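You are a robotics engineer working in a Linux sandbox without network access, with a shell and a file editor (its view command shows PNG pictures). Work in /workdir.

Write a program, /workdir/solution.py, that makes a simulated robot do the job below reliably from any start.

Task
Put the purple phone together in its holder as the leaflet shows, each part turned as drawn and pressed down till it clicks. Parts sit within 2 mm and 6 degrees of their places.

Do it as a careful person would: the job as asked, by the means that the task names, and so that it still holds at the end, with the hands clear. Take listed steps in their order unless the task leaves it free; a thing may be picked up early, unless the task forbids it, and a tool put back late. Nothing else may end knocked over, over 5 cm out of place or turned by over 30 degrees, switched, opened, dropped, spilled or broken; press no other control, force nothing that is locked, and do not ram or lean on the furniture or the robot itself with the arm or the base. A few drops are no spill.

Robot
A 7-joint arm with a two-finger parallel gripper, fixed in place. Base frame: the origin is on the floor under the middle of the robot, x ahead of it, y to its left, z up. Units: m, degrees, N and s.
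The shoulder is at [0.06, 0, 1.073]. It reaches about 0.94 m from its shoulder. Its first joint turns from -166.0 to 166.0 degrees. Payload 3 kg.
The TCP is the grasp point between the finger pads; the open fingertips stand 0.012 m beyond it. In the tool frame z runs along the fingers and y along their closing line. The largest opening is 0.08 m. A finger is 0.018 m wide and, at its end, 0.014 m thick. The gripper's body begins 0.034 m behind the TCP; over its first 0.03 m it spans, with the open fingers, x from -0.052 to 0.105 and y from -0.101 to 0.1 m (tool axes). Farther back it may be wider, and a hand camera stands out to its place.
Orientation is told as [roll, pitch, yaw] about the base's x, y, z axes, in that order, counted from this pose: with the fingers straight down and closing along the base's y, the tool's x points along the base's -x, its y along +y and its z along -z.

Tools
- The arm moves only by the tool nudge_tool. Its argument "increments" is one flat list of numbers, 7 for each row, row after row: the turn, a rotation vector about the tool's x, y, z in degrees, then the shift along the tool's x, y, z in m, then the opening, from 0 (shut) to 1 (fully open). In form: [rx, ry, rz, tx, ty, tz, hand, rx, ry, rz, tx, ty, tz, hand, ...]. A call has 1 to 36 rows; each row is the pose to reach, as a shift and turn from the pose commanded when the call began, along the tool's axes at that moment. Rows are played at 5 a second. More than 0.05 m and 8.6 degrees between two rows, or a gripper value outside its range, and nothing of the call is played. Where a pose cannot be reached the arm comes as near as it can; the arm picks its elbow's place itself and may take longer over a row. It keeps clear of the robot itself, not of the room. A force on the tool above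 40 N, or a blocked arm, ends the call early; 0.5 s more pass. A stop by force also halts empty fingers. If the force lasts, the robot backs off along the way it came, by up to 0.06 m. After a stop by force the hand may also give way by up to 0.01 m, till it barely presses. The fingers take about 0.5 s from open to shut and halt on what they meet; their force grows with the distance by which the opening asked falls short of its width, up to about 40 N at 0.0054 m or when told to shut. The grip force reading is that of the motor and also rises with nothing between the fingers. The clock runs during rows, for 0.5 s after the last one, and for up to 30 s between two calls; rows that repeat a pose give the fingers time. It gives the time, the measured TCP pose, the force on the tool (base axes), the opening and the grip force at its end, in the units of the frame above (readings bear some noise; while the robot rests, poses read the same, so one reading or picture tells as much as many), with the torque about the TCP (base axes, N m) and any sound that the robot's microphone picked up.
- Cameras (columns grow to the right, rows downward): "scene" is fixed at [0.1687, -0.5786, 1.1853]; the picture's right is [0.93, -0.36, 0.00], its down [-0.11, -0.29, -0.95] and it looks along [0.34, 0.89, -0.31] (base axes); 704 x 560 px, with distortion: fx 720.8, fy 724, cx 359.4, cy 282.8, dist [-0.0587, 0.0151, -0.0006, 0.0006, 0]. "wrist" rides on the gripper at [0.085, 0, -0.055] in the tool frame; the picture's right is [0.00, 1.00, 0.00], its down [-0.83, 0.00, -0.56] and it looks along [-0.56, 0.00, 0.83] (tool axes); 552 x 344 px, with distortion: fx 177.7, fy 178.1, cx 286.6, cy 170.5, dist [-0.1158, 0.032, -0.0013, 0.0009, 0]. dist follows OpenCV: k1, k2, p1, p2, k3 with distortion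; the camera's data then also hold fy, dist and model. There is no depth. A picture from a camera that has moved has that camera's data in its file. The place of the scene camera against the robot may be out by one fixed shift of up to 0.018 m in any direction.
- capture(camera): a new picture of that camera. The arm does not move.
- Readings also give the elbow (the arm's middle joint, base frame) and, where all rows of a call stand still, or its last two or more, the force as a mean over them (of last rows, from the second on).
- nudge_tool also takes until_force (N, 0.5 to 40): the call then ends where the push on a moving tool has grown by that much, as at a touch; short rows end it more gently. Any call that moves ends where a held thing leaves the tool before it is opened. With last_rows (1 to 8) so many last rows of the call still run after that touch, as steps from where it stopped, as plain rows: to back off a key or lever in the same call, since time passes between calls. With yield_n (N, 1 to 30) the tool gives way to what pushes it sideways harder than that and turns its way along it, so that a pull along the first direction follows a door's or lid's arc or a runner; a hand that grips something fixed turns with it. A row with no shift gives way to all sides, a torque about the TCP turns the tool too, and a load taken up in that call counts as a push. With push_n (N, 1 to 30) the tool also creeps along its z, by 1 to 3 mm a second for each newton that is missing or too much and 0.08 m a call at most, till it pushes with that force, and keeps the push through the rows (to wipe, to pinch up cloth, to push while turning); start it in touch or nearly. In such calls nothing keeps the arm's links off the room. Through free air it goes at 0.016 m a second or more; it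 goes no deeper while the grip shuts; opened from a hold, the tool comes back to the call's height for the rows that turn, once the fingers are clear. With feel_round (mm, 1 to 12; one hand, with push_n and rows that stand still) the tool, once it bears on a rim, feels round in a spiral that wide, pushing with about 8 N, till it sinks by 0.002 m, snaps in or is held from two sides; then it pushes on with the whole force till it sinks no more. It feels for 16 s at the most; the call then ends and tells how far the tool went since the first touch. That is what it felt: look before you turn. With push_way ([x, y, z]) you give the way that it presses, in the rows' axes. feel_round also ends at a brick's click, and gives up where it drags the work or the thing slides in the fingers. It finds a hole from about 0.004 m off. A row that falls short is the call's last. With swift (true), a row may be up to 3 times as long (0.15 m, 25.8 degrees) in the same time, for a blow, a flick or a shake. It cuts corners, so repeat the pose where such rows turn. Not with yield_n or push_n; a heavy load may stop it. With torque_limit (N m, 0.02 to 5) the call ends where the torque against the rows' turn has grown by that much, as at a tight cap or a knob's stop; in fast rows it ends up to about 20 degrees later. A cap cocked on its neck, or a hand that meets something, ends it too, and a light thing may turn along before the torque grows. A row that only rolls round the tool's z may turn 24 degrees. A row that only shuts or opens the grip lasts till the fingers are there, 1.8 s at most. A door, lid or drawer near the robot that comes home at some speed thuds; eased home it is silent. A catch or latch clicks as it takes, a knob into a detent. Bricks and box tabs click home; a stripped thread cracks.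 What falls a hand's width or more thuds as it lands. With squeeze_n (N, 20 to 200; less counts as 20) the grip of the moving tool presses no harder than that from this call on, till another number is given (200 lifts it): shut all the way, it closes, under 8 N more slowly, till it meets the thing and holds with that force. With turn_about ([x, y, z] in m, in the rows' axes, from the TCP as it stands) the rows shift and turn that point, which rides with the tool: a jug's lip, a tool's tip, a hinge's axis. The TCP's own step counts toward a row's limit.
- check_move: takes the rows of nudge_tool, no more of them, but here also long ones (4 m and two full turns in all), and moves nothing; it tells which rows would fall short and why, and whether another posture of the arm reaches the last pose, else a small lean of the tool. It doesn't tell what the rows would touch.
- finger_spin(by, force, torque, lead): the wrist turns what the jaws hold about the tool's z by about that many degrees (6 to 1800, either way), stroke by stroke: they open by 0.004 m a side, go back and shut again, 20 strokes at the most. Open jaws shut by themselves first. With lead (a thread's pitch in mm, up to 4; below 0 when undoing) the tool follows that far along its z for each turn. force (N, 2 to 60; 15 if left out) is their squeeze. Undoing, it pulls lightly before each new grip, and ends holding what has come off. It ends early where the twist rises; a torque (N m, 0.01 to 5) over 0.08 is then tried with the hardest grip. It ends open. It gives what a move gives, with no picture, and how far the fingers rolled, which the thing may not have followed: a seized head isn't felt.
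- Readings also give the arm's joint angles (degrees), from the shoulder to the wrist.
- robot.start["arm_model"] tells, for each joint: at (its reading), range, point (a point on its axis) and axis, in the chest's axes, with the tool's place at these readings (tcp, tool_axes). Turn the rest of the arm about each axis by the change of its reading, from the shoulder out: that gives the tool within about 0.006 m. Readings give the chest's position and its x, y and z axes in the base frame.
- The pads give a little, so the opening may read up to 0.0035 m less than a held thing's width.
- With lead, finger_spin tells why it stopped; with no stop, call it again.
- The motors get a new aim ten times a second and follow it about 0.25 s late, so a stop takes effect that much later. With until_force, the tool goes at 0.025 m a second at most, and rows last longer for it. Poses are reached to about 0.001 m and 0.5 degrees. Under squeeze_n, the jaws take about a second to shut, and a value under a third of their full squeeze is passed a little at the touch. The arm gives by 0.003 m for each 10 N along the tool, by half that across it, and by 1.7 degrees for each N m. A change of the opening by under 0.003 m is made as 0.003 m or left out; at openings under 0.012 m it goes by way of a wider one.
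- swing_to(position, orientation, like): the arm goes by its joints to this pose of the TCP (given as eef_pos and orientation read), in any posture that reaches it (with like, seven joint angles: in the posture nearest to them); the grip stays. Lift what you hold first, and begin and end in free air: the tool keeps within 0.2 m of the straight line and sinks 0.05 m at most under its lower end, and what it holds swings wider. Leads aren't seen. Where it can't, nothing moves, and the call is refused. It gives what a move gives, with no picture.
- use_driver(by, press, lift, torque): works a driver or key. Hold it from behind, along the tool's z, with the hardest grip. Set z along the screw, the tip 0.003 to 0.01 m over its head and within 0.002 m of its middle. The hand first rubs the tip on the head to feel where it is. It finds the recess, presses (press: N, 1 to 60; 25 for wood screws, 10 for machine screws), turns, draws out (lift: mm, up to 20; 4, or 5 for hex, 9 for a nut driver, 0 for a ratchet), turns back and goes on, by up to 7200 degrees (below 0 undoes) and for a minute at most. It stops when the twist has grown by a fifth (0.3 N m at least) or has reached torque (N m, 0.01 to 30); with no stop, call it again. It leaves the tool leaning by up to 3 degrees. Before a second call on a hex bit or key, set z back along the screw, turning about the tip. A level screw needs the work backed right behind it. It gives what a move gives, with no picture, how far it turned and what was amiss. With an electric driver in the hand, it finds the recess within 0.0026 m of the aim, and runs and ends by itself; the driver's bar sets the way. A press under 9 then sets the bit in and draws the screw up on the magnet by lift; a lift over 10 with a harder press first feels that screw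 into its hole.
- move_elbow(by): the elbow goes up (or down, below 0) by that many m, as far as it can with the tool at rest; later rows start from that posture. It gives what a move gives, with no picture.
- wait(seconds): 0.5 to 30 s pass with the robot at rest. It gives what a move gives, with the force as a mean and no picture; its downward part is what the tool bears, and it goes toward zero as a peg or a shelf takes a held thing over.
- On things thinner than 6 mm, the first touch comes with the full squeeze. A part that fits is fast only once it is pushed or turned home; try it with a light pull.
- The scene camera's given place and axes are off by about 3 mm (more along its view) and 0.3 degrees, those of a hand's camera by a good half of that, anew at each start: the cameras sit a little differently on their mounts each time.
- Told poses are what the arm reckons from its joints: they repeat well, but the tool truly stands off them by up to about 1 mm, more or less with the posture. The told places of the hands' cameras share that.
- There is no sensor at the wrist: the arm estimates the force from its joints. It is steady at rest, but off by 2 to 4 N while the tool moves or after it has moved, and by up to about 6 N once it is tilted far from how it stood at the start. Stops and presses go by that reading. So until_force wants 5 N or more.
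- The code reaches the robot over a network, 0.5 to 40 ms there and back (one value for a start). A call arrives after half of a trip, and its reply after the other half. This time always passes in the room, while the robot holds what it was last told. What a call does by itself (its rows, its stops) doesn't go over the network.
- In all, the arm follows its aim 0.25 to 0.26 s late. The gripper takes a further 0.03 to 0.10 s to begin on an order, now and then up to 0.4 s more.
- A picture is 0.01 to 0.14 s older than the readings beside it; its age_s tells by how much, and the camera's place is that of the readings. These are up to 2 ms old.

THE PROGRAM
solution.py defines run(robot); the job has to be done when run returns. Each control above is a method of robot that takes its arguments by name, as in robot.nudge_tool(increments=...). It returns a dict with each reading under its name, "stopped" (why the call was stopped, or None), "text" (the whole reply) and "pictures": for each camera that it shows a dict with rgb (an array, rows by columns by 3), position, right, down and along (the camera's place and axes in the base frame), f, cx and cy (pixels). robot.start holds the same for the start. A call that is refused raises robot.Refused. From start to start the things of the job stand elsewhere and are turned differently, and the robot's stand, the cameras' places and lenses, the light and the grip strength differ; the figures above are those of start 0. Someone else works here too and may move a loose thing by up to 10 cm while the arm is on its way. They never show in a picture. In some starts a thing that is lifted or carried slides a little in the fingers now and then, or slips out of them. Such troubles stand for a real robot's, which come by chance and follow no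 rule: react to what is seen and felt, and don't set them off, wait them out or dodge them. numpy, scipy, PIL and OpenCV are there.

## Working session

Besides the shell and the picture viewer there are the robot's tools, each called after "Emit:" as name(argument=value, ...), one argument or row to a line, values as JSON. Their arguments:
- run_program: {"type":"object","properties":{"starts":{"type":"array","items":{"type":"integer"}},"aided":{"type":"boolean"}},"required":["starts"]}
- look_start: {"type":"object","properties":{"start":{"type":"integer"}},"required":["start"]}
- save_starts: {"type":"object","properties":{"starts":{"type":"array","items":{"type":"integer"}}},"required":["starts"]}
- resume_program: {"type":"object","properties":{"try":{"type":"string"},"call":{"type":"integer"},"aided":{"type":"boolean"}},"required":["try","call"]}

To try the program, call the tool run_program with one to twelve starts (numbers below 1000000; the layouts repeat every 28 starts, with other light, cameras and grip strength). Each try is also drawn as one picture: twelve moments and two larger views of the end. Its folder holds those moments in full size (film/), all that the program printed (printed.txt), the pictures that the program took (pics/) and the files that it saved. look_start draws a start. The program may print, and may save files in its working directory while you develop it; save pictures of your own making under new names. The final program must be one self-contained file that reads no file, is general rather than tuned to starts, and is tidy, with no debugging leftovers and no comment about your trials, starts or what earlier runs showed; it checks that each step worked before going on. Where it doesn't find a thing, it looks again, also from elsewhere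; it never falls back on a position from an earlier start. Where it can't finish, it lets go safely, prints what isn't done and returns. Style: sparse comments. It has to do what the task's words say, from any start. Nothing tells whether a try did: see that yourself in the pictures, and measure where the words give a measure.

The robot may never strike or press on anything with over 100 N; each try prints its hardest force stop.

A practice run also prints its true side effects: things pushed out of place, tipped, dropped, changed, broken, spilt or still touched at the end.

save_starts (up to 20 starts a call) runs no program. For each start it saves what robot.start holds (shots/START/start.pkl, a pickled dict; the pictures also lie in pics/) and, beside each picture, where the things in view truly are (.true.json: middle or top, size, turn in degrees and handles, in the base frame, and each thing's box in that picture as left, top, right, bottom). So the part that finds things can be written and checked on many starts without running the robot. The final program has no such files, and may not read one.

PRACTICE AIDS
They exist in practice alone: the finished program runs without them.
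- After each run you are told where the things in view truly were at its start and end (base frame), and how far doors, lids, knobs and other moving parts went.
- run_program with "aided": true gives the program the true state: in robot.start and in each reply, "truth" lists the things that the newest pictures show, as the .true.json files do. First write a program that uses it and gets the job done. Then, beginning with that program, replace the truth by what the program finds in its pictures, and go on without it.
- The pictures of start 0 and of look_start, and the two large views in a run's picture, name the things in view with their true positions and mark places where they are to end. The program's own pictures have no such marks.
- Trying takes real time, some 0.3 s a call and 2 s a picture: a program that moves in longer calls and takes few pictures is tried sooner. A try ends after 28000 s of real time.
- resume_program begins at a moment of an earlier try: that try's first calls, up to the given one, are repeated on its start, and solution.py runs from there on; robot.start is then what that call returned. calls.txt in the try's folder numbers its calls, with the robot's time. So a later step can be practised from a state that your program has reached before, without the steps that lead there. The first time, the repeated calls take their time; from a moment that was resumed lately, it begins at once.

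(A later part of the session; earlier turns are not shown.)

Emit:
run_program(
  starts=[210,211,213,216,217,220],
  aided=true,
)

```text
start 210: the program ran to its end; ended at 1341 s after 757 calls; force stops 0; side effects: none; picture: runs/074_start210/film.png
truly, at the start (base frame, m): phone chassis middle [0.029, 0.625, 0.755], turned -50.0 degrees; logic board middle [0.101, 0.686, 0.753], turned -50.0 degrees; port board middle [0.392, 0.482, 0.753], turned -49.0 degrees; selfie camera middle [0.428, 0.442, 0.753], turned -49.0 degrees; ear speaker middle [0.464, 0.401, 0.753], turned -49.0 degrees; headphone module middle [0.499, 0.361, 0.753], turned -49.0 degrees; speaker block middle [0.355, 0.449, 0.754], turned -49.0 degrees; coin motor middle [0.391, 0.409, 0.753], turned -49.0 degrees; wide camera middle [0.426, 0.368, 0.753], turned -49.0 degrees; zoom camera middle [0.462, 0.328, 0.753], turned -49.0 degrees; square shield middle [0.316, 0.415, 0.752], turned -49.0 degrees; long shield middle [0.352, 0.374, 0.752], turned -49.0 degrees; micro sim middle [0.387, 0.334, 0.751], turned -49.0 degrees; memory card middle [0.423, 0.293, 0.751], turned -49.0 degrees; link board middle [0.277, 0.38, 0.752], turned -49.0 degrees; pouch battery middle [0.457, 0.503, 0.753], turned -49.0 degrees
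truly, at the end (base frame, m): phone chassis middle [0.258, 0.555, 0.758], turned -45.0 degrees; logic board middle [0.255, 0.558, 0.758], turned -45.0 degrees; port board middle [0.393, 0.481, 0.753], turned -49.0 degrees; selfie camera middle [0.428, 0.44, 0.753], turned -49.0 degrees; ear speaker middle [0.464, 0.399, 0.753], turned -49.0 degrees; headphone module middle [0.499, 0.359, 0.753], turned -49.0 degrees; speaker block middle [0.355, 0.448, 0.754], turned -49.0 degrees; coin motor middle [0.391, 0.407, 0.753], turned -49.0 degrees; wide camera middle [0.426, 0.366, 0.753], turned -49.0 degrees; zoom camera middle [0.462, 0.326, 0.753], turned -49.0 degrees; square shield middle [0.316, 0.414, 0.752], turned -49.0 degrees; long shield middle [0.352, 0.373, 0.752], turned -49.0 degrees; micro sim middle [0.251, 0.532, 0.76], turned -48.0 degrees; memory card middle [0.264, 0.519, 0.76], turned -45.0 degrees; link board middle [0.277, 0.379, 0.752], turned -49.0 degrees; pouch battery middle [0.457, 0.501, 0.753], turned -49.0 degrees

start 211: the program ran to its end; ended at 2404 s after 1156 calls; force stops 0; side effects: ph sim on the floor; picture: runs/074_start211/film.png
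truly, at the start (base frame, m): phone chassis middle [0.476, 0.607, 0.755], turned -82.0 degrees; logic board middle [0.569, 0.621, 0.753], turned -82.0 degrees; port board middle [0.61, 0.218, 0.753], turned -92.0 degrees; selfie camera middle [0.608, 0.164, 0.753], turned -92.0 degrees; ear speaker middle [0.607, 0.11, 0.753], turned -92.0 degrees; headphone module middle [0.605, 0.056, 0.753], turned -92.0 degrees; speaker block middle [0.56, 0.22, 0.754], turned -92.0 degrees; coin motor middle [0.558, 0.166, 0.753], turned -92.0 degrees; wide camera middle [0.557, 0.112, 0.753], turned -92.0 degrees; zoom camera middle [0.555, 0.058, 0.753], turned -92.0 degrees; square shield middle [0.508, 0.221, 0.752], turned -92.0 degrees; long shield middle [0.506, 0.167, 0.752], turned -92.0 degrees; micro sim middle [0.505, 0.113, 0.751], turned -92.0 degrees; memory card middle [0.503, 0.059, 0.751], turned -92.0 degrees; link board middle [0.456, 0.223, 0.752], turned -92.0 degrees; pouch battery middle [0.671, 0.189, 0.753], turned -92.0 degrees
truly, at the end (base frame, m): phone chassis middle [0.625, 0.41, 0.758], turned -90.0 degrees; logic board middle [0.625, 0.414, 0.758], turned -90.0 degrees; port board middle [0.611, 0.217, 0.753], turned -92.0 degrees; selfie camera middle [0.609, 0.163, 0.753], turned -92.0 degrees; ear speaker middle [0.608, 0.109, 0.753], turned -92.0 degrees; headphone module middle [0.606, 0.055, 0.753], turned -92.0 degrees; speaker block middle [0.561, 0.219, 0.754], turned -92.0 degrees; coin motor middle [0.56, 0.165, 0.753], turned -92.0 degrees; wide camera middle [0.558, 0.111, 0.753], turned -92.0 degrees; zoom camera middle [0.556, 0.057, 0.753], turned -92.0 degrees; square shield middle [0.509, 0.22, 0.752], turned -92.0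 degrees; long shield middle [0.508, 0.166, 0.752], turned -92.0 degrees; micro sim middle [0.253, 0.306, 0.0], turned 135.0 degrees; memory card middle [0.604, 0.38, 0.76], turned -90.0 degrees; link board middle [0.457, 0.222, 0.752], turned -92.0 degrees; pouch battery middle [0.651, 0.196, 0.752], turned -129.0 degrees

start 213: the program ran to its end; ended at 1180 s after 669 calls; force stops 0; side effects: none; picture: runs/074_start213/film.png
truly, at the start (base frame, m): phone chassis middle [0.5, 0.553, 0.755], turned -91.0 degrees; logic board middle [0.594, 0.552, 0.753], turned -91.0 degrees; port board middle [0.649, 0.151, 0.753], turned -93.0 degrees; selfie camera middle [0.646, 0.097, 0.753], turned -93.0 degrees; ear speaker middle [0.643, 0.043, 0.753], turned -93.0 degrees; headphone module middle [0.64, -0.011, 0.753], turned -93.0 degrees; speaker block middle [0.6, 0.153, 0.754], turned -93.0 degrees; coin motor middle [0.597, 0.1, 0.753], turned -93.0 degrees; wide camera middle [0.593, 0.046, 0.753], turned -93.0 degrees; zoom camera middle [0.59, -0.008, 0.753], turned -93.0 degrees; square shield middle [0.548, 0.156, 0.752], turned -93.0 degrees; long shield middle [0.545, 0.102, 0.752], turned -93.0 degrees; micro sim middle [0.542, 0.049, 0.751], turned -93.0 degrees; memory card middle [0.539, -0.005, 0.751], turned -93.0 degrees; link board middle [0.496, 0.159, 0.752], turned -93.0 degrees; pouch battery middle [0.71, 0.12, 0.753], turned -93.0 degrees
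truly, at the end (base frame, m): phone chassis middle [0.625, 0.31, 0.758], turned -90.0 degrees; logic board middle [0.625, 0.314, 0.758], turned -90.0 degrees; port board middle [0.649, 0.15, 0.753], turned -93.0 degrees; selfie camera middle [0.646, 0.096, 0.753], turned -93.0 degrees; ear speaker middle [0.643, 0.042, 0.753], turned -93.0 degrees; headphone module middle [0.64, -0.012, 0.753], turned -93.0 degrees; speaker block middle [0.6, 0.152, 0.754], turned -93.0 degrees; coin motor middle [0.597, 0.099, 0.753], turned -93.0 degrees; wide camera middle [0.594, 0.045, 0.753], turned -93.0 degrees; zoom camera middle [0.591, -0.009, 0.753], turned -93.0 degrees; square shield middle [0.548, 0.155, 0.752], turned -93.0 degrees; long shield middle [0.545, 0.101, 0.752], turned -93.0 degrees; micro sim middle [0.604, 0.299, 0.76], turned -91.0 degrees; memory card middle [0.604, 0.28, 0.76], turned -91.0 degrees; link board middle [0.496, 0.158, 0.752], turned -93.0 degrees; pouch battery middle [0.71, 0.119, 0.753], turned -93.0 degrees

start 216: the program ran to its end; ended at 1648 s after 825 calls; force stops 0; side effects: none; picture: runs/074_start216/film.png
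truly, at the start (base frame, m): phone chassis middle [0.465, 0.604, 0.755], turned -79.0 degrees; logic board middle [0.557, 0.621, 0.753], turned -79.0 degrees; port board middle [0.562, 0.226, 0.753], turned -93.0 degrees; selfie camera middle [0.559, 0.172, 0.753], turned -93.0 degrees; ear speaker middle [0.557, 0.118, 0.753], turned -93.0 degrees; headphone module middle [0.554, 0.064, 0.753], turned -93.0 degrees; speaker block middle [0.512, 0.229, 0.754], turned -93.0 degrees; coin motor middle [0.51, 0.175, 0.753], turned -93.0 degrees; wide camera middle [0.507, 0.121, 0.753], turned -93.0 degrees; zoom camera middle [0.504, 0.067, 0.753], turned -93.0 degrees; square shield middle [0.46, 0.231, 0.752], turned -93.0 degrees; long shield middle [0.458, 0.177, 0.752], turned -93.0 degrees; micro sim middle [0.455, 0.123, 0.751], turned -93.0 degrees; memory card middle [0.452, 0.069, 0.751], turned -93.0 degrees; link board middle [0.408, 0.234, 0.752], turned -93.0 degrees; pouch battery middle [0.623, 0.196, 0.753], turned -93.0 degrees
truly, at the end (base frame, m): phone chassis middle [0.575, 0.41, 0.758], turned -90.0 degrees; logic board middle [0.575, 0.414, 0.758], turned -90.0 degrees; port board middle [0.562, 0.225, 0.753], turned -93.0 degrees; selfie camera middle [0.56, 0.171, 0.753], turned -93.0 degrees; ear speaker middle [0.557, 0.117, 0.753], turned -93.0 degrees; headphone module middle [0.555, 0.063, 0.753], turned -93.0 degrees; speaker block middle [0.512, 0.227, 0.754], turned -93.0 degrees; coin motor middle [0.51, 0.173, 0.753], turned -93.0 degrees; wide camera middle [0.507, 0.119, 0.753], turned -93.0 degrees; zoom camera middle [0.505, 0.065, 0.753], turned -93.0 degrees; square shield middle [0.46, 0.23, 0.752], turned -93.0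 degrees; long shield middle [0.458, 0.176, 0.752], turned -93.0 degrees; micro sim middle [0.469, 0.257, 0.743], turned 78.0 degrees; memory card middle [0.481, 0.039, 0.743], turned -92.0 degrees; link board middle [0.409, 0.232, 0.752], turned -93.0 degrees; pouch battery middle [0.623, 0.195, 0.753], turned -93.0 degrees

start 217: the program ran to its end; ended at 889 s after 506 calls; force stops 0; side effects: none; picture: runs/074_start217/film.png
truly, at the start (base frame, m): phone chassis middle [0.01, 0.682, 0.755], turned -43.0 degrees; logic board middle [0.074, 0.75, 0.753], turned -43.0 degrees; port board middle [0.369, 0.534, 0.753], turned -51.0 degrees; selfie camera middle [0.403, 0.492, 0.753], turned -51.0 degrees; ear speaker middle [0.437, 0.45, 0.753], turned -51.0 degrees; headphone module middle [0.47, 0.408, 0.753], turned -51.0 degrees; speaker block middle [0.33, 0.502, 0.754], turned -51.0 degrees; coin motor middle [0.364, 0.46, 0.753], turned -51.0 degrees; wide camera middle [0.398, 0.418, 0.753], turned -51.0 degrees; zoom camera middle [0.431, 0.376, 0.753], turned -51.0 degrees; square shield middle [0.289, 0.47, 0.752], turned -51.0 degrees; long shield middle [0.323, 0.428, 0.752], turned -51.0 degrees; micro sim middle [0.357, 0.386, 0.751], turned -51.0 degrees; memory card middle [0.391, 0.344, 0.751], turned -51.0 degrees; link board middle [0.249, 0.437, 0.752], turned -51.0 degrees; pouch battery middle [0.434, 0.552, 0.753], turned -51.0 degrees
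truly, at the end (base frame, m): phone chassis middle [0.258, 0.626, 0.758], turned -45.0 degrees; logic board middle [0.255, 0.629, 0.758], turned -45.0 degrees; port board middle [0.369, 0.533, 0.753], turned -51.0 degrees; selfie camera middle [0.403, 0.491, 0.753], turned -51.0 degrees; ear speaker middle [0.437, 0.449, 0.753], turned -51.0 degrees; headphone module middle [0.471, 0.407, 0.753], turned -51.0 degrees; wide camera middle [0.398, 0.418, 0.753], turned -51.0 degrees; zoom camera middle [0.432, 0.376, 0.753], turned -51.0 degrees; micro sim middle [0.251, 0.603, 0.76], turned -45.0 degrees; memory card middle [0.264, 0.59, 0.76], turned -45.0 degrees; pouch battery middle [0.434, 0.551, 0.753], turned -51.0 degrees; charging coil middle [0.502, 0.467, 0.752], turned -51.0 degrees; back shell middle [0.14, 0.82, 0.754], turned -43.0 degrees; small parts rest middle [0.385, 0.441, 0.748], turned -51.0 degrees; large parts rest middle [0.073, 0.749, 0.748], turned -43.0 degrees; phone leaflet middle [0.417, 0.86, 0.873], turned -33.0 degrees

start 220: the program ran to its end; ended at 1066 s after 571 calls; force stops 0; side effects: ph sim is still touched; picture: runs/074_start220/film.png
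truly, at the start (base frame, m): phone chassis middle [0.52, 0.594, 0.755], turned -93.0 degrees; logic board middle [0.614, 0.589, 0.753], turned -93.0 degrees; port board middle [0.682, 0.22, 0.753], turned -83.0 degrees; selfie camera middle [0.688, 0.166, 0.753], turned -83.0 degrees; ear speaker middle [0.694, 0.112, 0.753], turned -83.0 degrees; headphone module middle [0.701, 0.059, 0.753], turned -83.0 degrees; speaker block middle [0.632, 0.214, 0.754], turned -83.0 degrees; coin motor middle [0.638, 0.16, 0.753], turned -83.0 degrees; wide camera middle [0.645, 0.107, 0.753], turned -83.0 degrees; zoom camera middle [0.651, 0.053, 0.753], turned -83.0 degrees; square shield middle [0.581, 0.208, 0.752], turned -83.0 degrees; long shield middle [0.587, 0.154, 0.752], turned -83.0 degrees; micro sim middle [0.593, 0.101, 0.751], turned -83.0 degrees; memory card middle [0.599, 0.047, 0.751], turned -83.0 degrees; link board middle [0.529, 0.202, 0.752], turned -83.0 degrees; pouch battery middle [0.747, 0.2, 0.753], turned -83.0 degrees
truly, at the end (base frame, m): phone chassis middle [0.675, 0.36, 0.758], turned -90.0 degrees; logic board middle [0.675, 0.364, 0.758], turned -90.0 degrees; port board middle [0.682, 0.219, 0.753], turned -83.0 degrees; selfie camera middle [0.688, 0.166, 0.753], turned -83.0 degrees; ear speaker middle [0.694, 0.112, 0.753], turned -83.0 degrees; headphone module middle [0.7, 0.058, 0.753], turned -83.0 degrees; speaker block middle [0.632, 0.214, 0.754], turned -83.0 degrees; coin motor middle [0.638, 0.16, 0.753], turned -83.0 degrees; wide camera middle [0.644, 0.106, 0.753], turned -83.0 degrees; zoom camera middle [0.65, 0.053, 0.753], turned -83.0 degrees; square shield middle [0.58, 0.208, 0.752], turned -84.0 degrees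; long shield middle [0.587, 0.154, 0.752], turned -83.0 degrees; micro sim middle [0.503, 0.533, 0.779], turned 135.0 degrees; memory card middle [0.619, 0.176, 0.743], turned 50.0 degrees; link board middle [0.529, 0.202, 0.752], turned -84.0 degrees; pouch battery middle [0.747, 0.2, 0.753], turned -83.0 degrees
```

```bash
cd /workdir; python3 summ.py 074; for s in 211 216 220; do echo; grep -E 'GIVEUP|gave' runs/074_start$s/log.txt | cut -c1-160; done
```

```text
== runs/074_start210
memory c inj@289 -42 -11 y-6 t0 +229 slid@-10 1 -0 y1 t0 +254 slid@-5 1 -0 y1 t0 +244 slid@-1 1 -0 y1 t0 +241 slid@-0 1 -0 y1 t0 +240 slid@0 0 -0 y1 t0 +241 slid@-0 1 -0 y-0 t0 +240 slid@0 1 -0 y1 t0 +238 g3.1 notheld@333 -40 -5 y-5 t88 +188 slid@-0 0 -0 y1 t0 +240 g3.1 back0(-0 0 -0 y-2 t0) CLICK
micro si inj@242 -50 -11 y-4 t0 +203 slid@6 -4 -0 y0 t0 +228 slid@-11 2 -0 y0 t0 +232 slid@-9 2 -0 y-0 t0 +232 slid@-10 1 -0 y1 t0 +229 slid@-6 1 -0 y0 t0 +214 slid@-1 1 -0 y1 t0 +209 slid@-0 1 -0 y0 t0 +205 slid@-0 1 -0 y0 t0 +206 slid@-0 0 -0 y1 t0 +205 slid@-0 1 -0 y0 t0 +202 g3.1 CLICK
== runs/074_start211
memory c inj@280 -93 -11 y-3 t0 +227 slid@-11 0 -0 y-1 t0 +247 slid@-12 0 -0 y1 t0 +252 slid@-14 1 -0 y1 t0 +246 slid@3 0 -0 y1 t0 +243 slid@-12 1 -0 y0 t0 +237 slid@-5 -0 -0 y1 t0 +232 slid@-2 -0 -0 y1 t0 +231 slid@-1 0 -1 y0 t0 +232 slid@-1 0 -0 y1 t0 +227 g3.1 CLICK
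micro si inj@54 -82 -14 y0 t0 +171 slid@-1 -0 -0 y11 t0 +189 slid@-2 -1 -0 y1 t0 +196 slid@-0 -0 -0 y-1 t0 +196 slid@-1 -1 -0 y0 t0 +192 slid@-0 -0 -0 y-1 t2 +171 slid@133 48 -740 y-45 t0 -0t89 -0t90 -0t112 -0t59 -35t9 -21t180 -0t24 -18t60 slid@-67 -434 -755 y-133 t0 -53t6 -31t8 -0t71 -0t55 -0t72 -35t11 -0t28 -19t169 -14t90 slid@434 -68 -755 y-43 t0 -114t19 g3.1 notheld@105 -372 -754 y-135 t0 -57 -51 -55 g3.1 FORCE@105 -372 -754 y-135 t0 -39t6 -20t180 -54 g3.1 notheld@105 -372 -754 y-135 t0 -41 -28t16 -22t180 -16t166 -17t162 g3.1 nodown -16 -18t180 -23t15 -20t166 -23t162 -0t112 -0t127 -38t135 slid@141 -377 -749 y-94 t0 -51t7 -14 -17t180 -23t180 -17t160 -30 -0t106 -0t53 -0t78 -0t81 -0t81 -27t165 -0t26
== runs/074_start213
memory c inj@260 -57 -12 y-3 t0 +229 slid@-10 0 -1 y0 t0 +254 slid@-11 1 -1 y0 t0 +250 slid@-9 0 -1 y1 t0 +238 slid@-2 0 -1 y1 t0 +233 slid@-1 1 -1 y0 t0 +226 slid@-0 0 -1 y0 t0 +226 g3.1 CLICK
micro si inj@10 -78 -15 y-0 t0 +162 slid@-1 0 -1 y15 t0 +182 slid@-3 -1 -1 y3 t0 +186 slid@-2 0 -1 y0 t0 +181 slid@0 -0 -1 y-1 t0 +183 slid@-2 -1 -1 y-0 t0 +184 slid@-1 -1 -1 y0 t0 +171 slid@-0 -0 -1 y-0 t0 +171 g3.1 gave CLICK
== runs/074_start216
chassis gave noclick
memory c inj@207 -88 -11 y-1 t0 +238 slid@-11 1 -0 y1 t0 +245 slid@-8 1 -0 y0 t0 +243 slid@-10 1 -0 y0 t0 +229 slid@5 -0 -0 y-0 t0 +229 slid@-0 2 -0 y-0 t0 +257 slid@-11 1 -0 y-1 t0 +254 slid@-5 1 -0 y1 t0 +258 slid@-6 0 -0 y1 t0 +256 slid@-7 0 -0 y1 t0 +235 slid@-3 0 -0 y0 t0 +239 slid@-2 0 -1 y-0 t0 +238 slid@-1 -0 -0 y1 t0 +237 slid@-0 -0 -1 y1 t0 +229 slid@-0 -0 -1 y1 t0 GIVEUP
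micro si inj@180 -89 -11 y-3 t0 -0t98 +201 slid@12 0 -0 y-0 t0 +222 slid@5 0 -0 y-0 t0 +199 slid@1 -0 -0 y-0 t0 +179 slid@-0 0 -0 y-0 t0 +188 g3.1 notheld@163 -105 -11 y-132 t180 +140t180 slid@-2 2 -0 y0 t180 +200t180 slid@-1 -0 -0 y38 t180 +203t180 slid@-1 -0 -0 y24 t180 +203t180 slid@0 0 -0 y-169 t180 +205t180 slid@-1 0 -0 y180 t178 +194t180 g2.7 notheld@158 -106 -11 y134 t180 +164t180 slid@1 -0 -0 y147 t180 +205t180 slid@-0 0 -0 y-18 t178 +205t180 slid@-0 0 -0 y-9 t177 GIVEUP
== runs/074_start217
memory c inj@32 -78 -14 y-1 t0 +209 slid@-3 0 -0 y14 t0 +227 slid@-2 1 -0 y1 t0 +230 slid@-6 -1 -0 y-0 t0 +224 slid@-2 -0 -0 y1 t0 +227 slid@-3 1 -0 y0 t0 +219 slid@-1 1 -0 y-0 t0 +222 g3.1 CLICK
micro si inj@114 -111 -11 y-6 t0 +209 slid@6 -4 -0 y-0 t0 +188 slid@2 2 -0 y0 t0 +188 slid@2 1 -0 y0 t0 +182 g3.1 CLICK
== runs/074_start220
memory c inj@154 -68 -11 y7 t0 +231 slid@-0 2 -1 y1 t0 +222 slid@-4 -2 -1 y1 t0 +239 slid@-3 0 -1 y1 t0 +237 slid@-5 2 -1 y-41 t0 +250 slid@-1 3 -1 y0 t0 +247 slid@5 0 -1 y-14 t0 +235 slid@5 0 -1 y-29 t0 +235 slid@1 1 -1 y8 t0 +239 slid@-0 0 -1 y-15 t0 +234 slid@-1 1 -1 y-0 t0 +233 slid@3 1 -1 y0 t0 +237 slid@3 0 -1 y-7 t0 +237 slid@-1 0 -1 y-3 t0 +220 slid@4 1 -1 y-1 t0 GIVEUP
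micro si notheld@255 -79 -0 y6 t5 -0t82 -0t84 -31t9 -0t103 -0t122 -0t90 -0t104 -30t8 -8t151 GIVEUP

1475   GIVEUP the micro sim would not go home

  93   gave False 1.9/0 1.0/1 1.0/1 0.1/1 0.1/1 -0.6/2
 593   GIVEUP the memory card would not go home
1040   GIVEUP the micro sim would not go home

 597   GIVEUP the memory card would not go home
 783   GIVEUP lost T<-174.5 -172.8 24.2 y-135 t1>
```

```bash
cd /workdir && python3 summ.py 074_start211 sim 9000 | grep -vE 'reading|sightings' | cut -c1-140 | head -32; echo; python3 summ.py 074_start220 memory 19000 | grep -E 'drag|slid' | cut -c1-140; echo;  python3 summ.py 074_start216 sim 19000 | grep -vE 'reading|sightings' | cut -c1-140 | sed -n 14,60p; echo; python3 summ.py 074_start220 sim 1500 | head -8
```

```text
== runs/074_start211
search [ 0.5  0.   0.  -0. ] 0.96
refine [ 0.7  -0.23  0.57  0.4 ] 0.74 T<-0.7 -0.4 -0.9 y-0 t0>
gripped 12 10.6 12.2 T<-0.7 -0.4 0.5 y-0 t7>
>> INJECTED: the held thing left the tool None [] [0.3, 0.8, -1.3] [4.0, 50.0, 37.0, 101.7, -42.3, 43.2, -26.2]
TROUBLE INJECTED: the held thing left the tool T<54.6 -82.2 -14.1 y0 t0>
weighed 1.71 0.0 T<-0.8 -0.8 -0.6 y1 t0>
edge -238.5 19.01 2.82
drag 155.0 155 -89.73 0.0 [ 0. -1.]
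slid to [  55.41 -117.42  -13.8   -90.  ] T<-1.2 -0.7 -0.3 y11 t0>
weighed 1.89 0.0 T<0.7 -0.5 -0.6 y0 t0>
edge -239.0 19.09 2.03
drag 122.0 122 -11.18 0.0 [ 0. -1.]
slid to [  55.14 -151.4   -13.8   -90.  ] T<-2.2 -1.2 -0.3 y1 t0>
weighed 1.96 0.0 T<-0.1 -0.8 -0.6 y-1 t0>
edge -239.0 20.46 2.72
drag 90.49 88 0.0 0.09 [ 0. -1.]
slid to [  54.71 -185.31  -13.8   -88.15] T<-0.1 -0.6 -0.3 y-1 t0>
weighed 1.96 0.0 T<0.1 -0.8 -0.6 y-0 t0>
edge -239.0 20.77 3.11
drag 53.0 53 -1.53 0.0 [ 0. -1.]
slid to [  54.92 -221.08  -13.8   -90.  ] T<-1.9 -1.7 -0.3 y0 t0>
weighed 1.92 0.0 T<0.2 -1.0 -0.6 y0 t0>
edge -239.0 18.96 1.95
drag 19.02 19 0.0 0.0 [ 0. -1.]
slid to [  54.26 -237.96  -13.8   -89.95] T<-0.8 -0.9 -0.3 y-1 t2>
weighed 1.71 0.0 T<0.3 -0.5 -1.0 y-3 t6>
>> None thud, thud [] [1.2, 0.0, -1.2] [2.0, 40.3, 43.8, 124.0, -50.3, 35.8, -7.1]
edge -239.0 19.5 2.95
drag 0.0 0 10.2 0.0 [ 0. -1.]
slid to [  56.88 -238.93  -13.45  -90.  ] T<133.0 48.1 -740.6 y-45 t0>
weighed 0.0 89.27 T<103.9 59.2 -738.8 y-35 t0>

drag 419.42 6 -0.0 7.62 [ 0.12 -0.99]
slid to [156.17 -74.34 -10.8    6.53] T<-0.9 2.1 -1.0 y1 t0>
drag 466.3 26 0.0 23.37 [0.62 0.78]
slid to [169.79 -55.81 -10.8    6.65] T<-4.1 -2.0 -1.0 y1 t0>
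drag 356.76 10 0.0 3.13 [0.99 0.11]
slid to [177.06 -57.65 -10.8    6.71] T<-3.0 0.7 -1.0 y1 t0>
drag 350.2 22 89.62 0.0 [-0.12  0.99]
slid to [172.44 -35.9  -10.8   96.63] T<-5.2 2.1 -1.0 y-41 t0>
drag 350.14 6 -0.0 2.43 [0.99 0.11]
slid to [178.49 -40.95 -10.8   55.17] T<-1.5 3.3 -1.0 y0 t0>
drag 341.57 14 41.84 0.0 [ 0.12 -0.99]
slid to [177.94 -54.97 -10.8   96.62] T<5.8 0.3 -1.0 y-14 t0>
drag 332.23 14 59.04 0.0 [ 0.78 -0.62]
slid to [188.84 -58.63 -10.8  141.61] T<5.9 0.3 -1.0 y-29 t0>
drag 354.61 6 -15.85 3.12 [ 0.12 -0.99]
slid to [186.11 -61.44 -10.8   96.64] T<1.3 1.0 -1.0 y8 t0>
drag 340.37 10 37.83 0.0 [-0.78  0.62]
slid to [177.93 -53.9  -10.8  141.64] T<-0.2 0.2 -1.0 y-15 t0>
drag 342.01 6 -0.0 1.45 [-0.12  0.99]
slid to [178.62 -48.88 -10.8  125.72] T<-1.5 1.9 -1.0 y-0 t0>
drag 343.75 6 -0.0 3.95 [ 0.78 -0.62]
slid to [183.49 -55.09 -10.8  125.18] T<3.0 1.0 -1.0 y0 t0>
drag 345.26 6 16.34 3.12 [ 0.78 -0.62]
slid to [186.74 -57.13 -10.8  141.61] T<3.4 0.2 -1.0 y-7 t0>
drag 331.03 10 7.42 0.0 [-0.78  0.62]
slid to [177.11 -49.53 -10.8  141.64] T<-1.7 0.8 -1.0 y-3 t0>
drag 344.29 10 3.67 3.12 [ 0.78 -0.62]
slid to [187.22 -57.22 -10.8  141.62] T<4.6 1.1 -1.0 y-1 t0>

weighed 1.99 0.0 T<-0.5 0.1 -1.0 y1 t0>
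drag 6.0 6 1.05 0.0 [-1.    0.05]
slid to [152.32 -87.23 -10.72  -2.6 ] T<1.5 -0.1 -0.7 y-0 t0>
weighed 1.79 0.0 T<-0.5 0.1 -1.3 y0 t0>
drag 2.0 2 0.59 0.0 [-1.    0.05]
slid to [152.26 -87.39 -10.44  -2.73] T<-0.5 0.0 -0.9 y-0 t0>
weighed 1.88 0.0 T<-0.5 0.0 -0.9 y-1 t0>
free grip [ -13.5    0.    -2.4   -0.     0.  -180. ] 12 3.1 False
felt 0.29 True
gripped 12 0.0 12.3 T<12.2 -17.4 -0.6 y-130 t180>
TROUBLE the micro sim is not held by its sides T<163.8 -105.3 -11.4 y-132 t180>
weighed 1.4 180.0 T<0.2 -0.5 -1.1 y-1 t180>
drag 393.65 10 -0.0 5.69 [-1.    0.05]
slid to [ 154.36 -105.07  -10.66 -131.36] T<-2.1 2.8 -0.7 y0 t180>
weighed 2.0 180.0 T<0.3 -0.6 -1.1 y-0 t180>
drag 137.03 5 -51.99 21.12 [-1.    0.05]
slid to [ 153.47 -105.3   -10.68  177.26] T<-1.3 -0.0 -0.7 y38 t180>
weighed 2.03 180.0 T<0.7 -0.5 -1.2 y-1 t180>
drag 22.75 4 -38.47 3.12 [-1.    0.05]
slid to [ 151.67 -105.17  -10.54  177.42] T<-1.1 -0.9 -0.8 y24 t180>
weighed 2.03 180.0 T<-0.0 0.3 -1.1 y-180 t180>
drag 2.0 2 -23.61 0.0 [-1.    0.05]
slid to [ 150.95 -104.52  -10.63   -2.65] T<0.9 0.2 -0.8 y-169 t180>
weighed 2.05 180.0 T<-0.3 0.2 -1.0 y180 t180>
drag 0.0 0 -11.4 0.0 [-1.    0.05]
slid to [ 152.12 -104.53  -10.72   -2.93] T<-1.3 0.1 -0.7 y180 t178>
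weighed 1.94 180.0 T<0.8 -0.2 -0.9 y-0 t178>
free grip [ 13.93   0.     0.16   0.   -15.     0.  ] 12.0 2.7 False
felt -0.28 True
gripped 12.0 0.0 12.3 T<-7.3 1.4 -0.5 y-43 t180>
TROUBLE the micro sim is not held by its sides T<158.8 -106.3 -11.4 y134 t180>
weighed 1.64 180.0 T<0.2 -0.7 -0.9 y179 t180>
drag 29.88 8 42.73 3.12 [-1.    0.05]
slid to [ 151.17 -105.37  -10.79   -2.64] T<1.7 -0.9 -0.6 y147 t180>
weighed 2.05 180.0 T<0.6 0.7 -0.9 y0 t180>
drag 2.0 2 33.76 0.0 [-1.    0.05]
slid to [ 151.68 -106.03  -10.79  177.39] T<-0.1 0.3 -0.6 y-18 t178>
weighed 2.05 180.0 T<0.2 0.6 -0.7 y-0 t178>
drag 1.0 1 18.26 0.0 [-1.    0.05]
slid to [ 151.25 -105.83  -11.05  177.39] T<-0.6 0.5 -0.3 y-9 t177>
GIVEUP the micro sim would not go home

== runs/074_start220
search [ 0.   0.5  0.  -0. ] 0.96
refine [ 0.09  0.36 -0.21 -0.33] 0.77 T<-0.7 0.2 -0.8 y1 t0>
gripped 12 8.3 12.2 T<-4.5 1.6 2.1 y-0 t5>
TROUBLE the micro sim is not held by its sides T<255.1 -79.9 -0.8 y6 t5>
reading [184.99 -56.09  -3.3  -60.9 ] 90.0 R -0.14 -0.29 S F 0.03 0.3 True
reading [184.55 -55.5   -3.3  118.95] 90.0 R -0.14 -0.3 S F 0.02 0.3 True
reading [181.17 -52.7  -10.8  -40.17] 0.0 R -1.09 -1.02 S F 0.3 0.66 True
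```

```bash
cd /workdir && cat sim.py; for r in 06[4-9] 074; do grep -h -A4 'free grip' runs/${r}*/log.txt | grep -E 'free grip|felt|gripped|TROUBLE' | awk '/free grip/{if(l)print l; l=""} {l=l" | "substr($0,6,95)} END{print l}' | grep -E ' (11|12|15)(\.0)? (3\.1|2\.[0-9]+) ' | sed -E 's/ +/ /g; s/free grip//; s/TROUBLE.*/FAIL/' | cut -c1-170; done
```

```text
# offline drag planner test: sim.py zone n
from dev import *
import os
zone,n=sys.argv[1],int(sys.argv[2]); verbose=len(sys.argv)>3
if not os.path.exists('tmp/lay.pkl'):
    L=[]
    for r in sorted(glob.glob('runs/06[013]*')):
        with open(r+'/pics.pkl','rb') as f:
            try:
                for k in range(16): d=pickle.load(f)
            except EOFError: pass
        if len(d['mats'])==2: L.append((d['phone'],d['mats']))
    pickle.dump(L,open('tmp/lay.pkl','wb'))
L=pickle.load(open('tmp/lay.pkl','rb')); rng=np.random.default_rng(1)
if not verbose: log=lambda *a: None
import dev
if not verbose: dev.log=log
res=[]
for k in range(n):
    class V: phone,mats=L[rng.integers(len(L))]
    name=['memory card','micro sim'][k%2]; part=PART[name]; J=job(V,name); J.edge=J.phone@frame(0,-239.5,TABLE); R=J.relief()
    while True:
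        if zone=='mat': pose=J.mats['small']@frame(rng.uniform(-105,105),rng.uniform(-90,0),-8,rng.uniform(-180,180))
        if zone=='post': pose=J.post(part)@frame(rng.normal(0,12),rng.normal(0,14),-8,rng.normal(0,30))
        if zone=='table': pose=J.phone@frame(rng.uniform(0,150),rng.uniform(-130,-50),TABLE,rng.normal(0,25))
        if zone=='gap': pose=J.phone@frame(rng.uniform(100,150),rng.uniform(-50,0),TABLE,rng.normal(0,25))
        if zone=='plate': pose=J.phone@frame(rng.uniform(0,100),rng.uniform(-50,-20),-7.8,rng.normal(0,25))
        u=R.under(apply(pose,part.footprint))
        if np.abs(u-pose[2,3]).max()<0.3: break
    t0=time.time(); out='LONG'; aw=[]; p0=pose
    for a in range(25):
        est=pose@frame(*rng.normal(0,.3,2),0,rng.normal(0,.7))
        g=J.free_grip(part,est,R)
        if g is not None: out='ok'; break
        try: d,dist=J.choose_drag(part,est,R)
        except Trouble: out='NOROOM'; break
        f=rng.uniform(.45,.75) if pose[2,3]>R.table+2 and zone!='plate' else rng.uniform(.85,.98)
        pose=frame(*d.direction*f*dist)@pose@frame(yaw=0.85*yaw_of(d.spin)); aw.append(round(d.awkward))
        if R.under(pose[:3,3])<pose[2,3]-1: out='FELL'; break
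    res.append((out,a,max(aw,default=0))); print(out,a,aw,xyz(inv(J.phone)@p0)[[0,1,3]].round(),xyz(inv(J.phone)@pose)[[0,1,3]].round(),'%.1fs'%((time.time()-t0)/(a+1)),flush=True)
print(zone,{o:sum(r[0]==o for r in res) for o in('ok','LONG','NOROOM','FELL')},np.mean([r[1] for r in res]))
 |  [ 13.5 0. -2.4 -0. 0. -180. ] 11 3.1 False | felt -0.25 True | gripped 11 0.0 11.2 T<-29.3 -20.5 -0.8 y-11 t0> | FAIL
 |  [13.5 -0. -2.4 -0. -0. -0. ] 12 3.1 False | felt 1.67 False | gripped 12 0.0 17.4 T<-0.9 6.6 -4.4 y5 t0> | FAIL
 |  [ 13.5 -0. -2.4 0. -0. 180. ] 11 3.1 False | felt -0.3 True | gripped 11 0.0 11.3 T<-14.6 -8.7 -0.5 y-121 t0> | FAIL
 |  [-13.5 0. -2.4 0. -0. 180. ] 11 3.1 False | felt 0.14 True | gripped 11 9.5 11.2 T<0.5 -1.2 1.4 y-4 t8>
 |  [13.5 -0. -2.4 -0. -0. -0. ] 11 3.1 False | felt -0.11 True | gripped 11 0.0 11.2 T<-10.3 -6.0 -1.9 y76 t0> | FAIL
 |  [13.5 -0. -2.4 -0. -0. -0. ] 11 3.1 False | felt 0.76 True | gripped 11 10.0 11.2 T<-0.0 -1.2 -0.6 y0 t0>
 |  [13.5 -0. -2.4 -0. -0. -0. ] 12 3.1 False | felt -0.3 True | gripped 12 0.0 12.3 T<-6.3 0.1 -1.8 y49 t0> | FAIL
 |  [ 13.5 0. -2.4 0. -0. 180. ] 12 3.1 False | felt -0.36 True | gripped 12 11.0 12.2 T<-0.1 -0.5 -1.8 y3 t0>
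 |  [ 13.5 0. -2.4 0. -0. 180. ] 11 3.1 False | felt 0.4 True | gripped 11 0.0 11.2 T<-19.8 -12.9 -1.0 y-94 t0> | FAIL
 |  [ -7.71 0. -2.4 0. -0. 180. ] 11 3.1 False | felt 2.13 False | FAIL
 |  [ -7.71 0. -2.4 0. -0. 180. ] 11 3.1 False | felt 2.47 False | FAIL
 |  [-7.71 0. -2.4 0. -0. 0. ] 11 3.1 False | felt 2.17 False | FAIL
 |  [-7.71 -0. -2.4 0. -0. 0. ] 11 3.1 False | felt 2.0 False | FAIL
 |  [-9.64 -0. -2.4 0. -0. 0. ] 11 3.1 False | felt 2.02 False | FAIL
 |  [-9.64 0. -2.4 0. -0. 0. ] 11 3.1 False | felt 2.32 False | FAIL
 |  [ 13.5 0. -2.4 -0. -0. -180. ] 11 3.1 False | felt 0.58 True | gripped 11 9.9 11.4 T<-2.2 -0.6 -0.3 y1 t0>
 |  [ 13.5 0. -2.4 0. -0. 180. ] 12 3.1 False | felt -0.39 True | gripped 12 11.0 12.2 T<-0.0 -0.5 -0.1 y1 t1>
 |  [ -3.5 -0. -2.4 0. -0. 180. ] 11 3.1 False U | felt -0.11 True | gripped 11 9.9 11.4 T<0.2 0.6 0.6 y-1 t0>
 |  [ 13.5 0. -2.4 0. -0. 180. ] 11 3.1 False | felt -0.2 True | gripped 11 10.0 11.2 T<-2.1 0.2 -0.5 y-0 t1>
 |  [-13.5 -0. -2.4 0. 0. 180. ] 12 3.1 False | felt -0.05 True | gripped 12 0.0 12.4 T<20.8 -621.5 -756.2 y-120 t180> | FAIL
 |  [ -13.5 -0. -2.4 -0. -0. -180. ] 11 3.1 False | felt -0.42 True | gripped 11 9.3 11.2 T<-0.1 -0.2 0.3 y-2 t8>
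 |  [-13.5 0. -2.4 -0. -0. 0. ] 12 3.1 False | felt -0.16 True | gripped 12 10.9 12.2 T<-0.5 -0.0 -0.1 y-1 t1>
 |  [13.5 -0. -2.4 -0. -0. -0. ] 11 3.1 False | felt 0.16 True | gripped 11 10.0 11.6 T<0.8 0.7 0.6 y-0 t0>
 |  [-13.5 -0. -2.4 0. -0. 180. ] 12 3.1 False | felt 0.18 True | gripped 12 11.1 12.4 T<1.3 -0.4 -0.5 y-2 t0>
 |  [ -5.43 -0.02 2.4 26.58 9.58 177.07] 11.0 2.63 True | felt -0.2 False | gripped 11.0 0.0 16.0 T<256.8 -95.1 1.9 y-170 t136> | FAIL
 |  [ 0. 7.87 -0.99 -11.77 -11.77 -89.44] 15.0 2.04 True | felt -0.08 False | gripped 15.0 0.0 19.9 T<81.1 -171.1 2.4 y173 t136> | FAIL
 |  [-0. -3. 0. 0. -0. 90.] 15 2.3 True U | felt -0.6 False | gripped 15 15.2 20.0 T<-0.2 -0.0 0.1 y180 t0>
 |  [ 0. 0. -0. 0. -0. 90.] 15 2.3 True | felt -0.2 False | gripped 15 14.0 19.5 T<0.2 -0.8 0.5 y0 t0>
 |  [ -0. 0.58 -1. 11.77 -11.77 89.44] 15.0 2.7 False | felt -0.68 True | gripped 15.0 14.0 15.2 T<-0.4 2.2 0.3 y-178 t178>
 |  [-13.5 0. -2.4 0. -0. 0. ] 11 3.1 False | felt -0.02 True | gripped 11 10.0 11.2 T<0.0 0.0 0.2 y-1 t1>
 |  [ -3.43 0. -0.23 0. -0. 180. ] 11 2.53 True | felt -0.3 False | gripped 11 9.9 15.9 T<-0.5 -0.7 3.3 y1 t16>
 |  [13.5 -0. -2.4 -0. -0. -0. ] 11 3.1 False | felt 0.46 True | gripped 11 0.2 11.2 T<0.6 4.1 5.2 y-1 t88> | FAIL
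 |  [13.5 0. -2.4 -0. -0. -0. ] 11 3.1 False | felt -0.18 True | gripped 11 9.9 11.4 T<-0.9 0.4 0.7 y-1 t2>
 |  [ 13.5 -0. -2.4 0. -0. 180. ] 12 3.1 False | felt -0.28 True | gripped 12 11.0 12.5 T<-0.9 0.3 0.4 y-3 t1>
 |  [ 13.5 0. -2.4 -0. 0. -180. ] 11 3.1 False | felt 0.45 True | gripped 11 10.1 11.5 T<-0.4 0.3 -0.7 y1 t0>
 |  [-12.38 0. -4.43 -24.32 -0. 178.35] 12 3.1 False | felt 0.61 True | gripped 12 1.0 12.2 T<92.6 -405.1 -754.2 y-112 t0> | FAIL
 |  [-1.93 0. -2.4 -0. -0. -0. ] 12 3.1 False | FAIL
 |  [-13.5 -0. -2.4 0. -0. 180. ] 12 3.1 False | felt 0.01 True | gripped 12 1.0 12.2 T<125.0 -395.7 -754.4 y-107 t0> | FAIL
 |  [-0. 0. -2.4 -0. -0. -0. ] 12 3.1 False | felt 6.95 False | FAIL
 |  [-3.86 0. -2.4 -0. -0. -0. ] 12 3.1 False | felt 5.06 False | FAIL
 |  [ 13.5 0. -2.4 -0. 0. -180. ] 11 3.1 False | felt 0.03 True | gripped 11 9.9 11.1 T<-0.7 0.4 -1.9 y-1 t0>
 |  [ 13.5 -0. -2.4 0. 0. 180. ] 12 3.1 False | felt -0.0 True | gripped 12 11.1 12.6 T<-0.5 0.4 -1.3 y-1 t0>
 |  [ -13.5 0. -2.4 -0. 0. -180. ] 12 3.1 False | felt 0.29 True | gripped 12 0.0 12.3 T<12.2 -17.4 -0.6 y-130 t180> | FAIL
 |  [ 13.93 0. 0.16 0. -15. 0. ] 12.0 2.7 False | felt -0.28 True | gripped 12.0 0.0 12.3 T<-7.3 1.4 -0.5 y-43 t180> | FAIL
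 |  [ 13.5 -0. -2.4 0. 0. 180. ] 11 3.1 False | felt 0.54 True | gripped 11 9.9 11.4 T<-0.8 0.8 0.6 y-1 t1>
 |  [-13.5 0. -2.4 0. -0. 180. ] 12 3.1 False | felt -0.39 True | gripped 12 11.0 12.2 T<3.3 -0.1 0.5 y-1 t1>
```

```bash
cd /workdir && ls && ls src && wc -l src/* && cat build.sh
```

```text
__pycache__
a.py
arm0.py
arm1.py
arm2.py
ba.pkl
ba.py
bench.py
build.sh
dev.py
drag.py
ed.py
engine.py
ev.py
ex1.py
ex10.py
ex2.py
ex3.py
ex4.py
ex5.py
ex6.py
ex7.py
ex8.py
ex9.py
feat.py
geom.py
hyp.py
lib0.py
mk.py
mk2.py
models0.py
mos.py
ortho2.py
pf.py
pics
pics_sheet.py
pv.py
refine.py
refine2.py
runs
seats.py
shots
show.py
sim.py
solution.py
src
src_v1
src_v2
src_v3
src_v4
src_v5
src_v6
src_v7
src_v8
src_v9
start0
summ.py
sweep.py
t1.py
t10.py
t11.py
t12.py
t13.py
t14.py
t15.py
t16.py
t17.py
t18.py
t2.py
t3.py
t30.py
t31.py
t32.py
t33.py
t34.py
t35.py
t36.py
t37.py
t38.py
t4.py
t40.py
t41.py
t42.py
t43.py
t44.py
t45.py
t46.py
t47.py
t48.py
t5.py
t6.py
t7.py
t8.py
t9.py
tmp
tr.py
tune.py
tune2.py
vis.py
x1.py
x10.py
x11.py
x12.py
x13.py
x14.py
x15.py
x16.py
x17.py
x18.py
x19.py
x2.py
x20.py
x21.py
x22.py
x23.py
x24.py
x25.py
x26.py
x27.py
x28.py
x29.py
x3.py
x30.py
x31.py
x32.py
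x33.py
x34.py
x35.py
x36.py
x4.py
x5.py
x6.py
x7.py
x8.py
x9.py
xh.py
dev_tail.py
p1_geometry.py
p2_shapes.py
p3_parts.py
p4_vision.py
p5_arm.py
p6_job.py
   31 src/dev_tail.py
   58 src/p1_geometry.py
   85 src/p2_shapes.py
  112 src/p3_parts.py
  456 src/p4_vision.py
  190 src/p5_arm.py
  679 src/p6_job.py
 1611 total
#!/bin/bash
cd /workdir
if [ "$1" = final ]; then cat src/p[0-9]*.py | grep -v '#D$' | sed -E 's/, tag=("[^"]*"|part\.name \+ "[^"]*")//; s/\(self, tag=""\)/(self)/' > solution.py
else cat src/p[0-9]*.py src/dev_tail.py $2 > solution.py; fi
python3 -m py_compile solution.py
```

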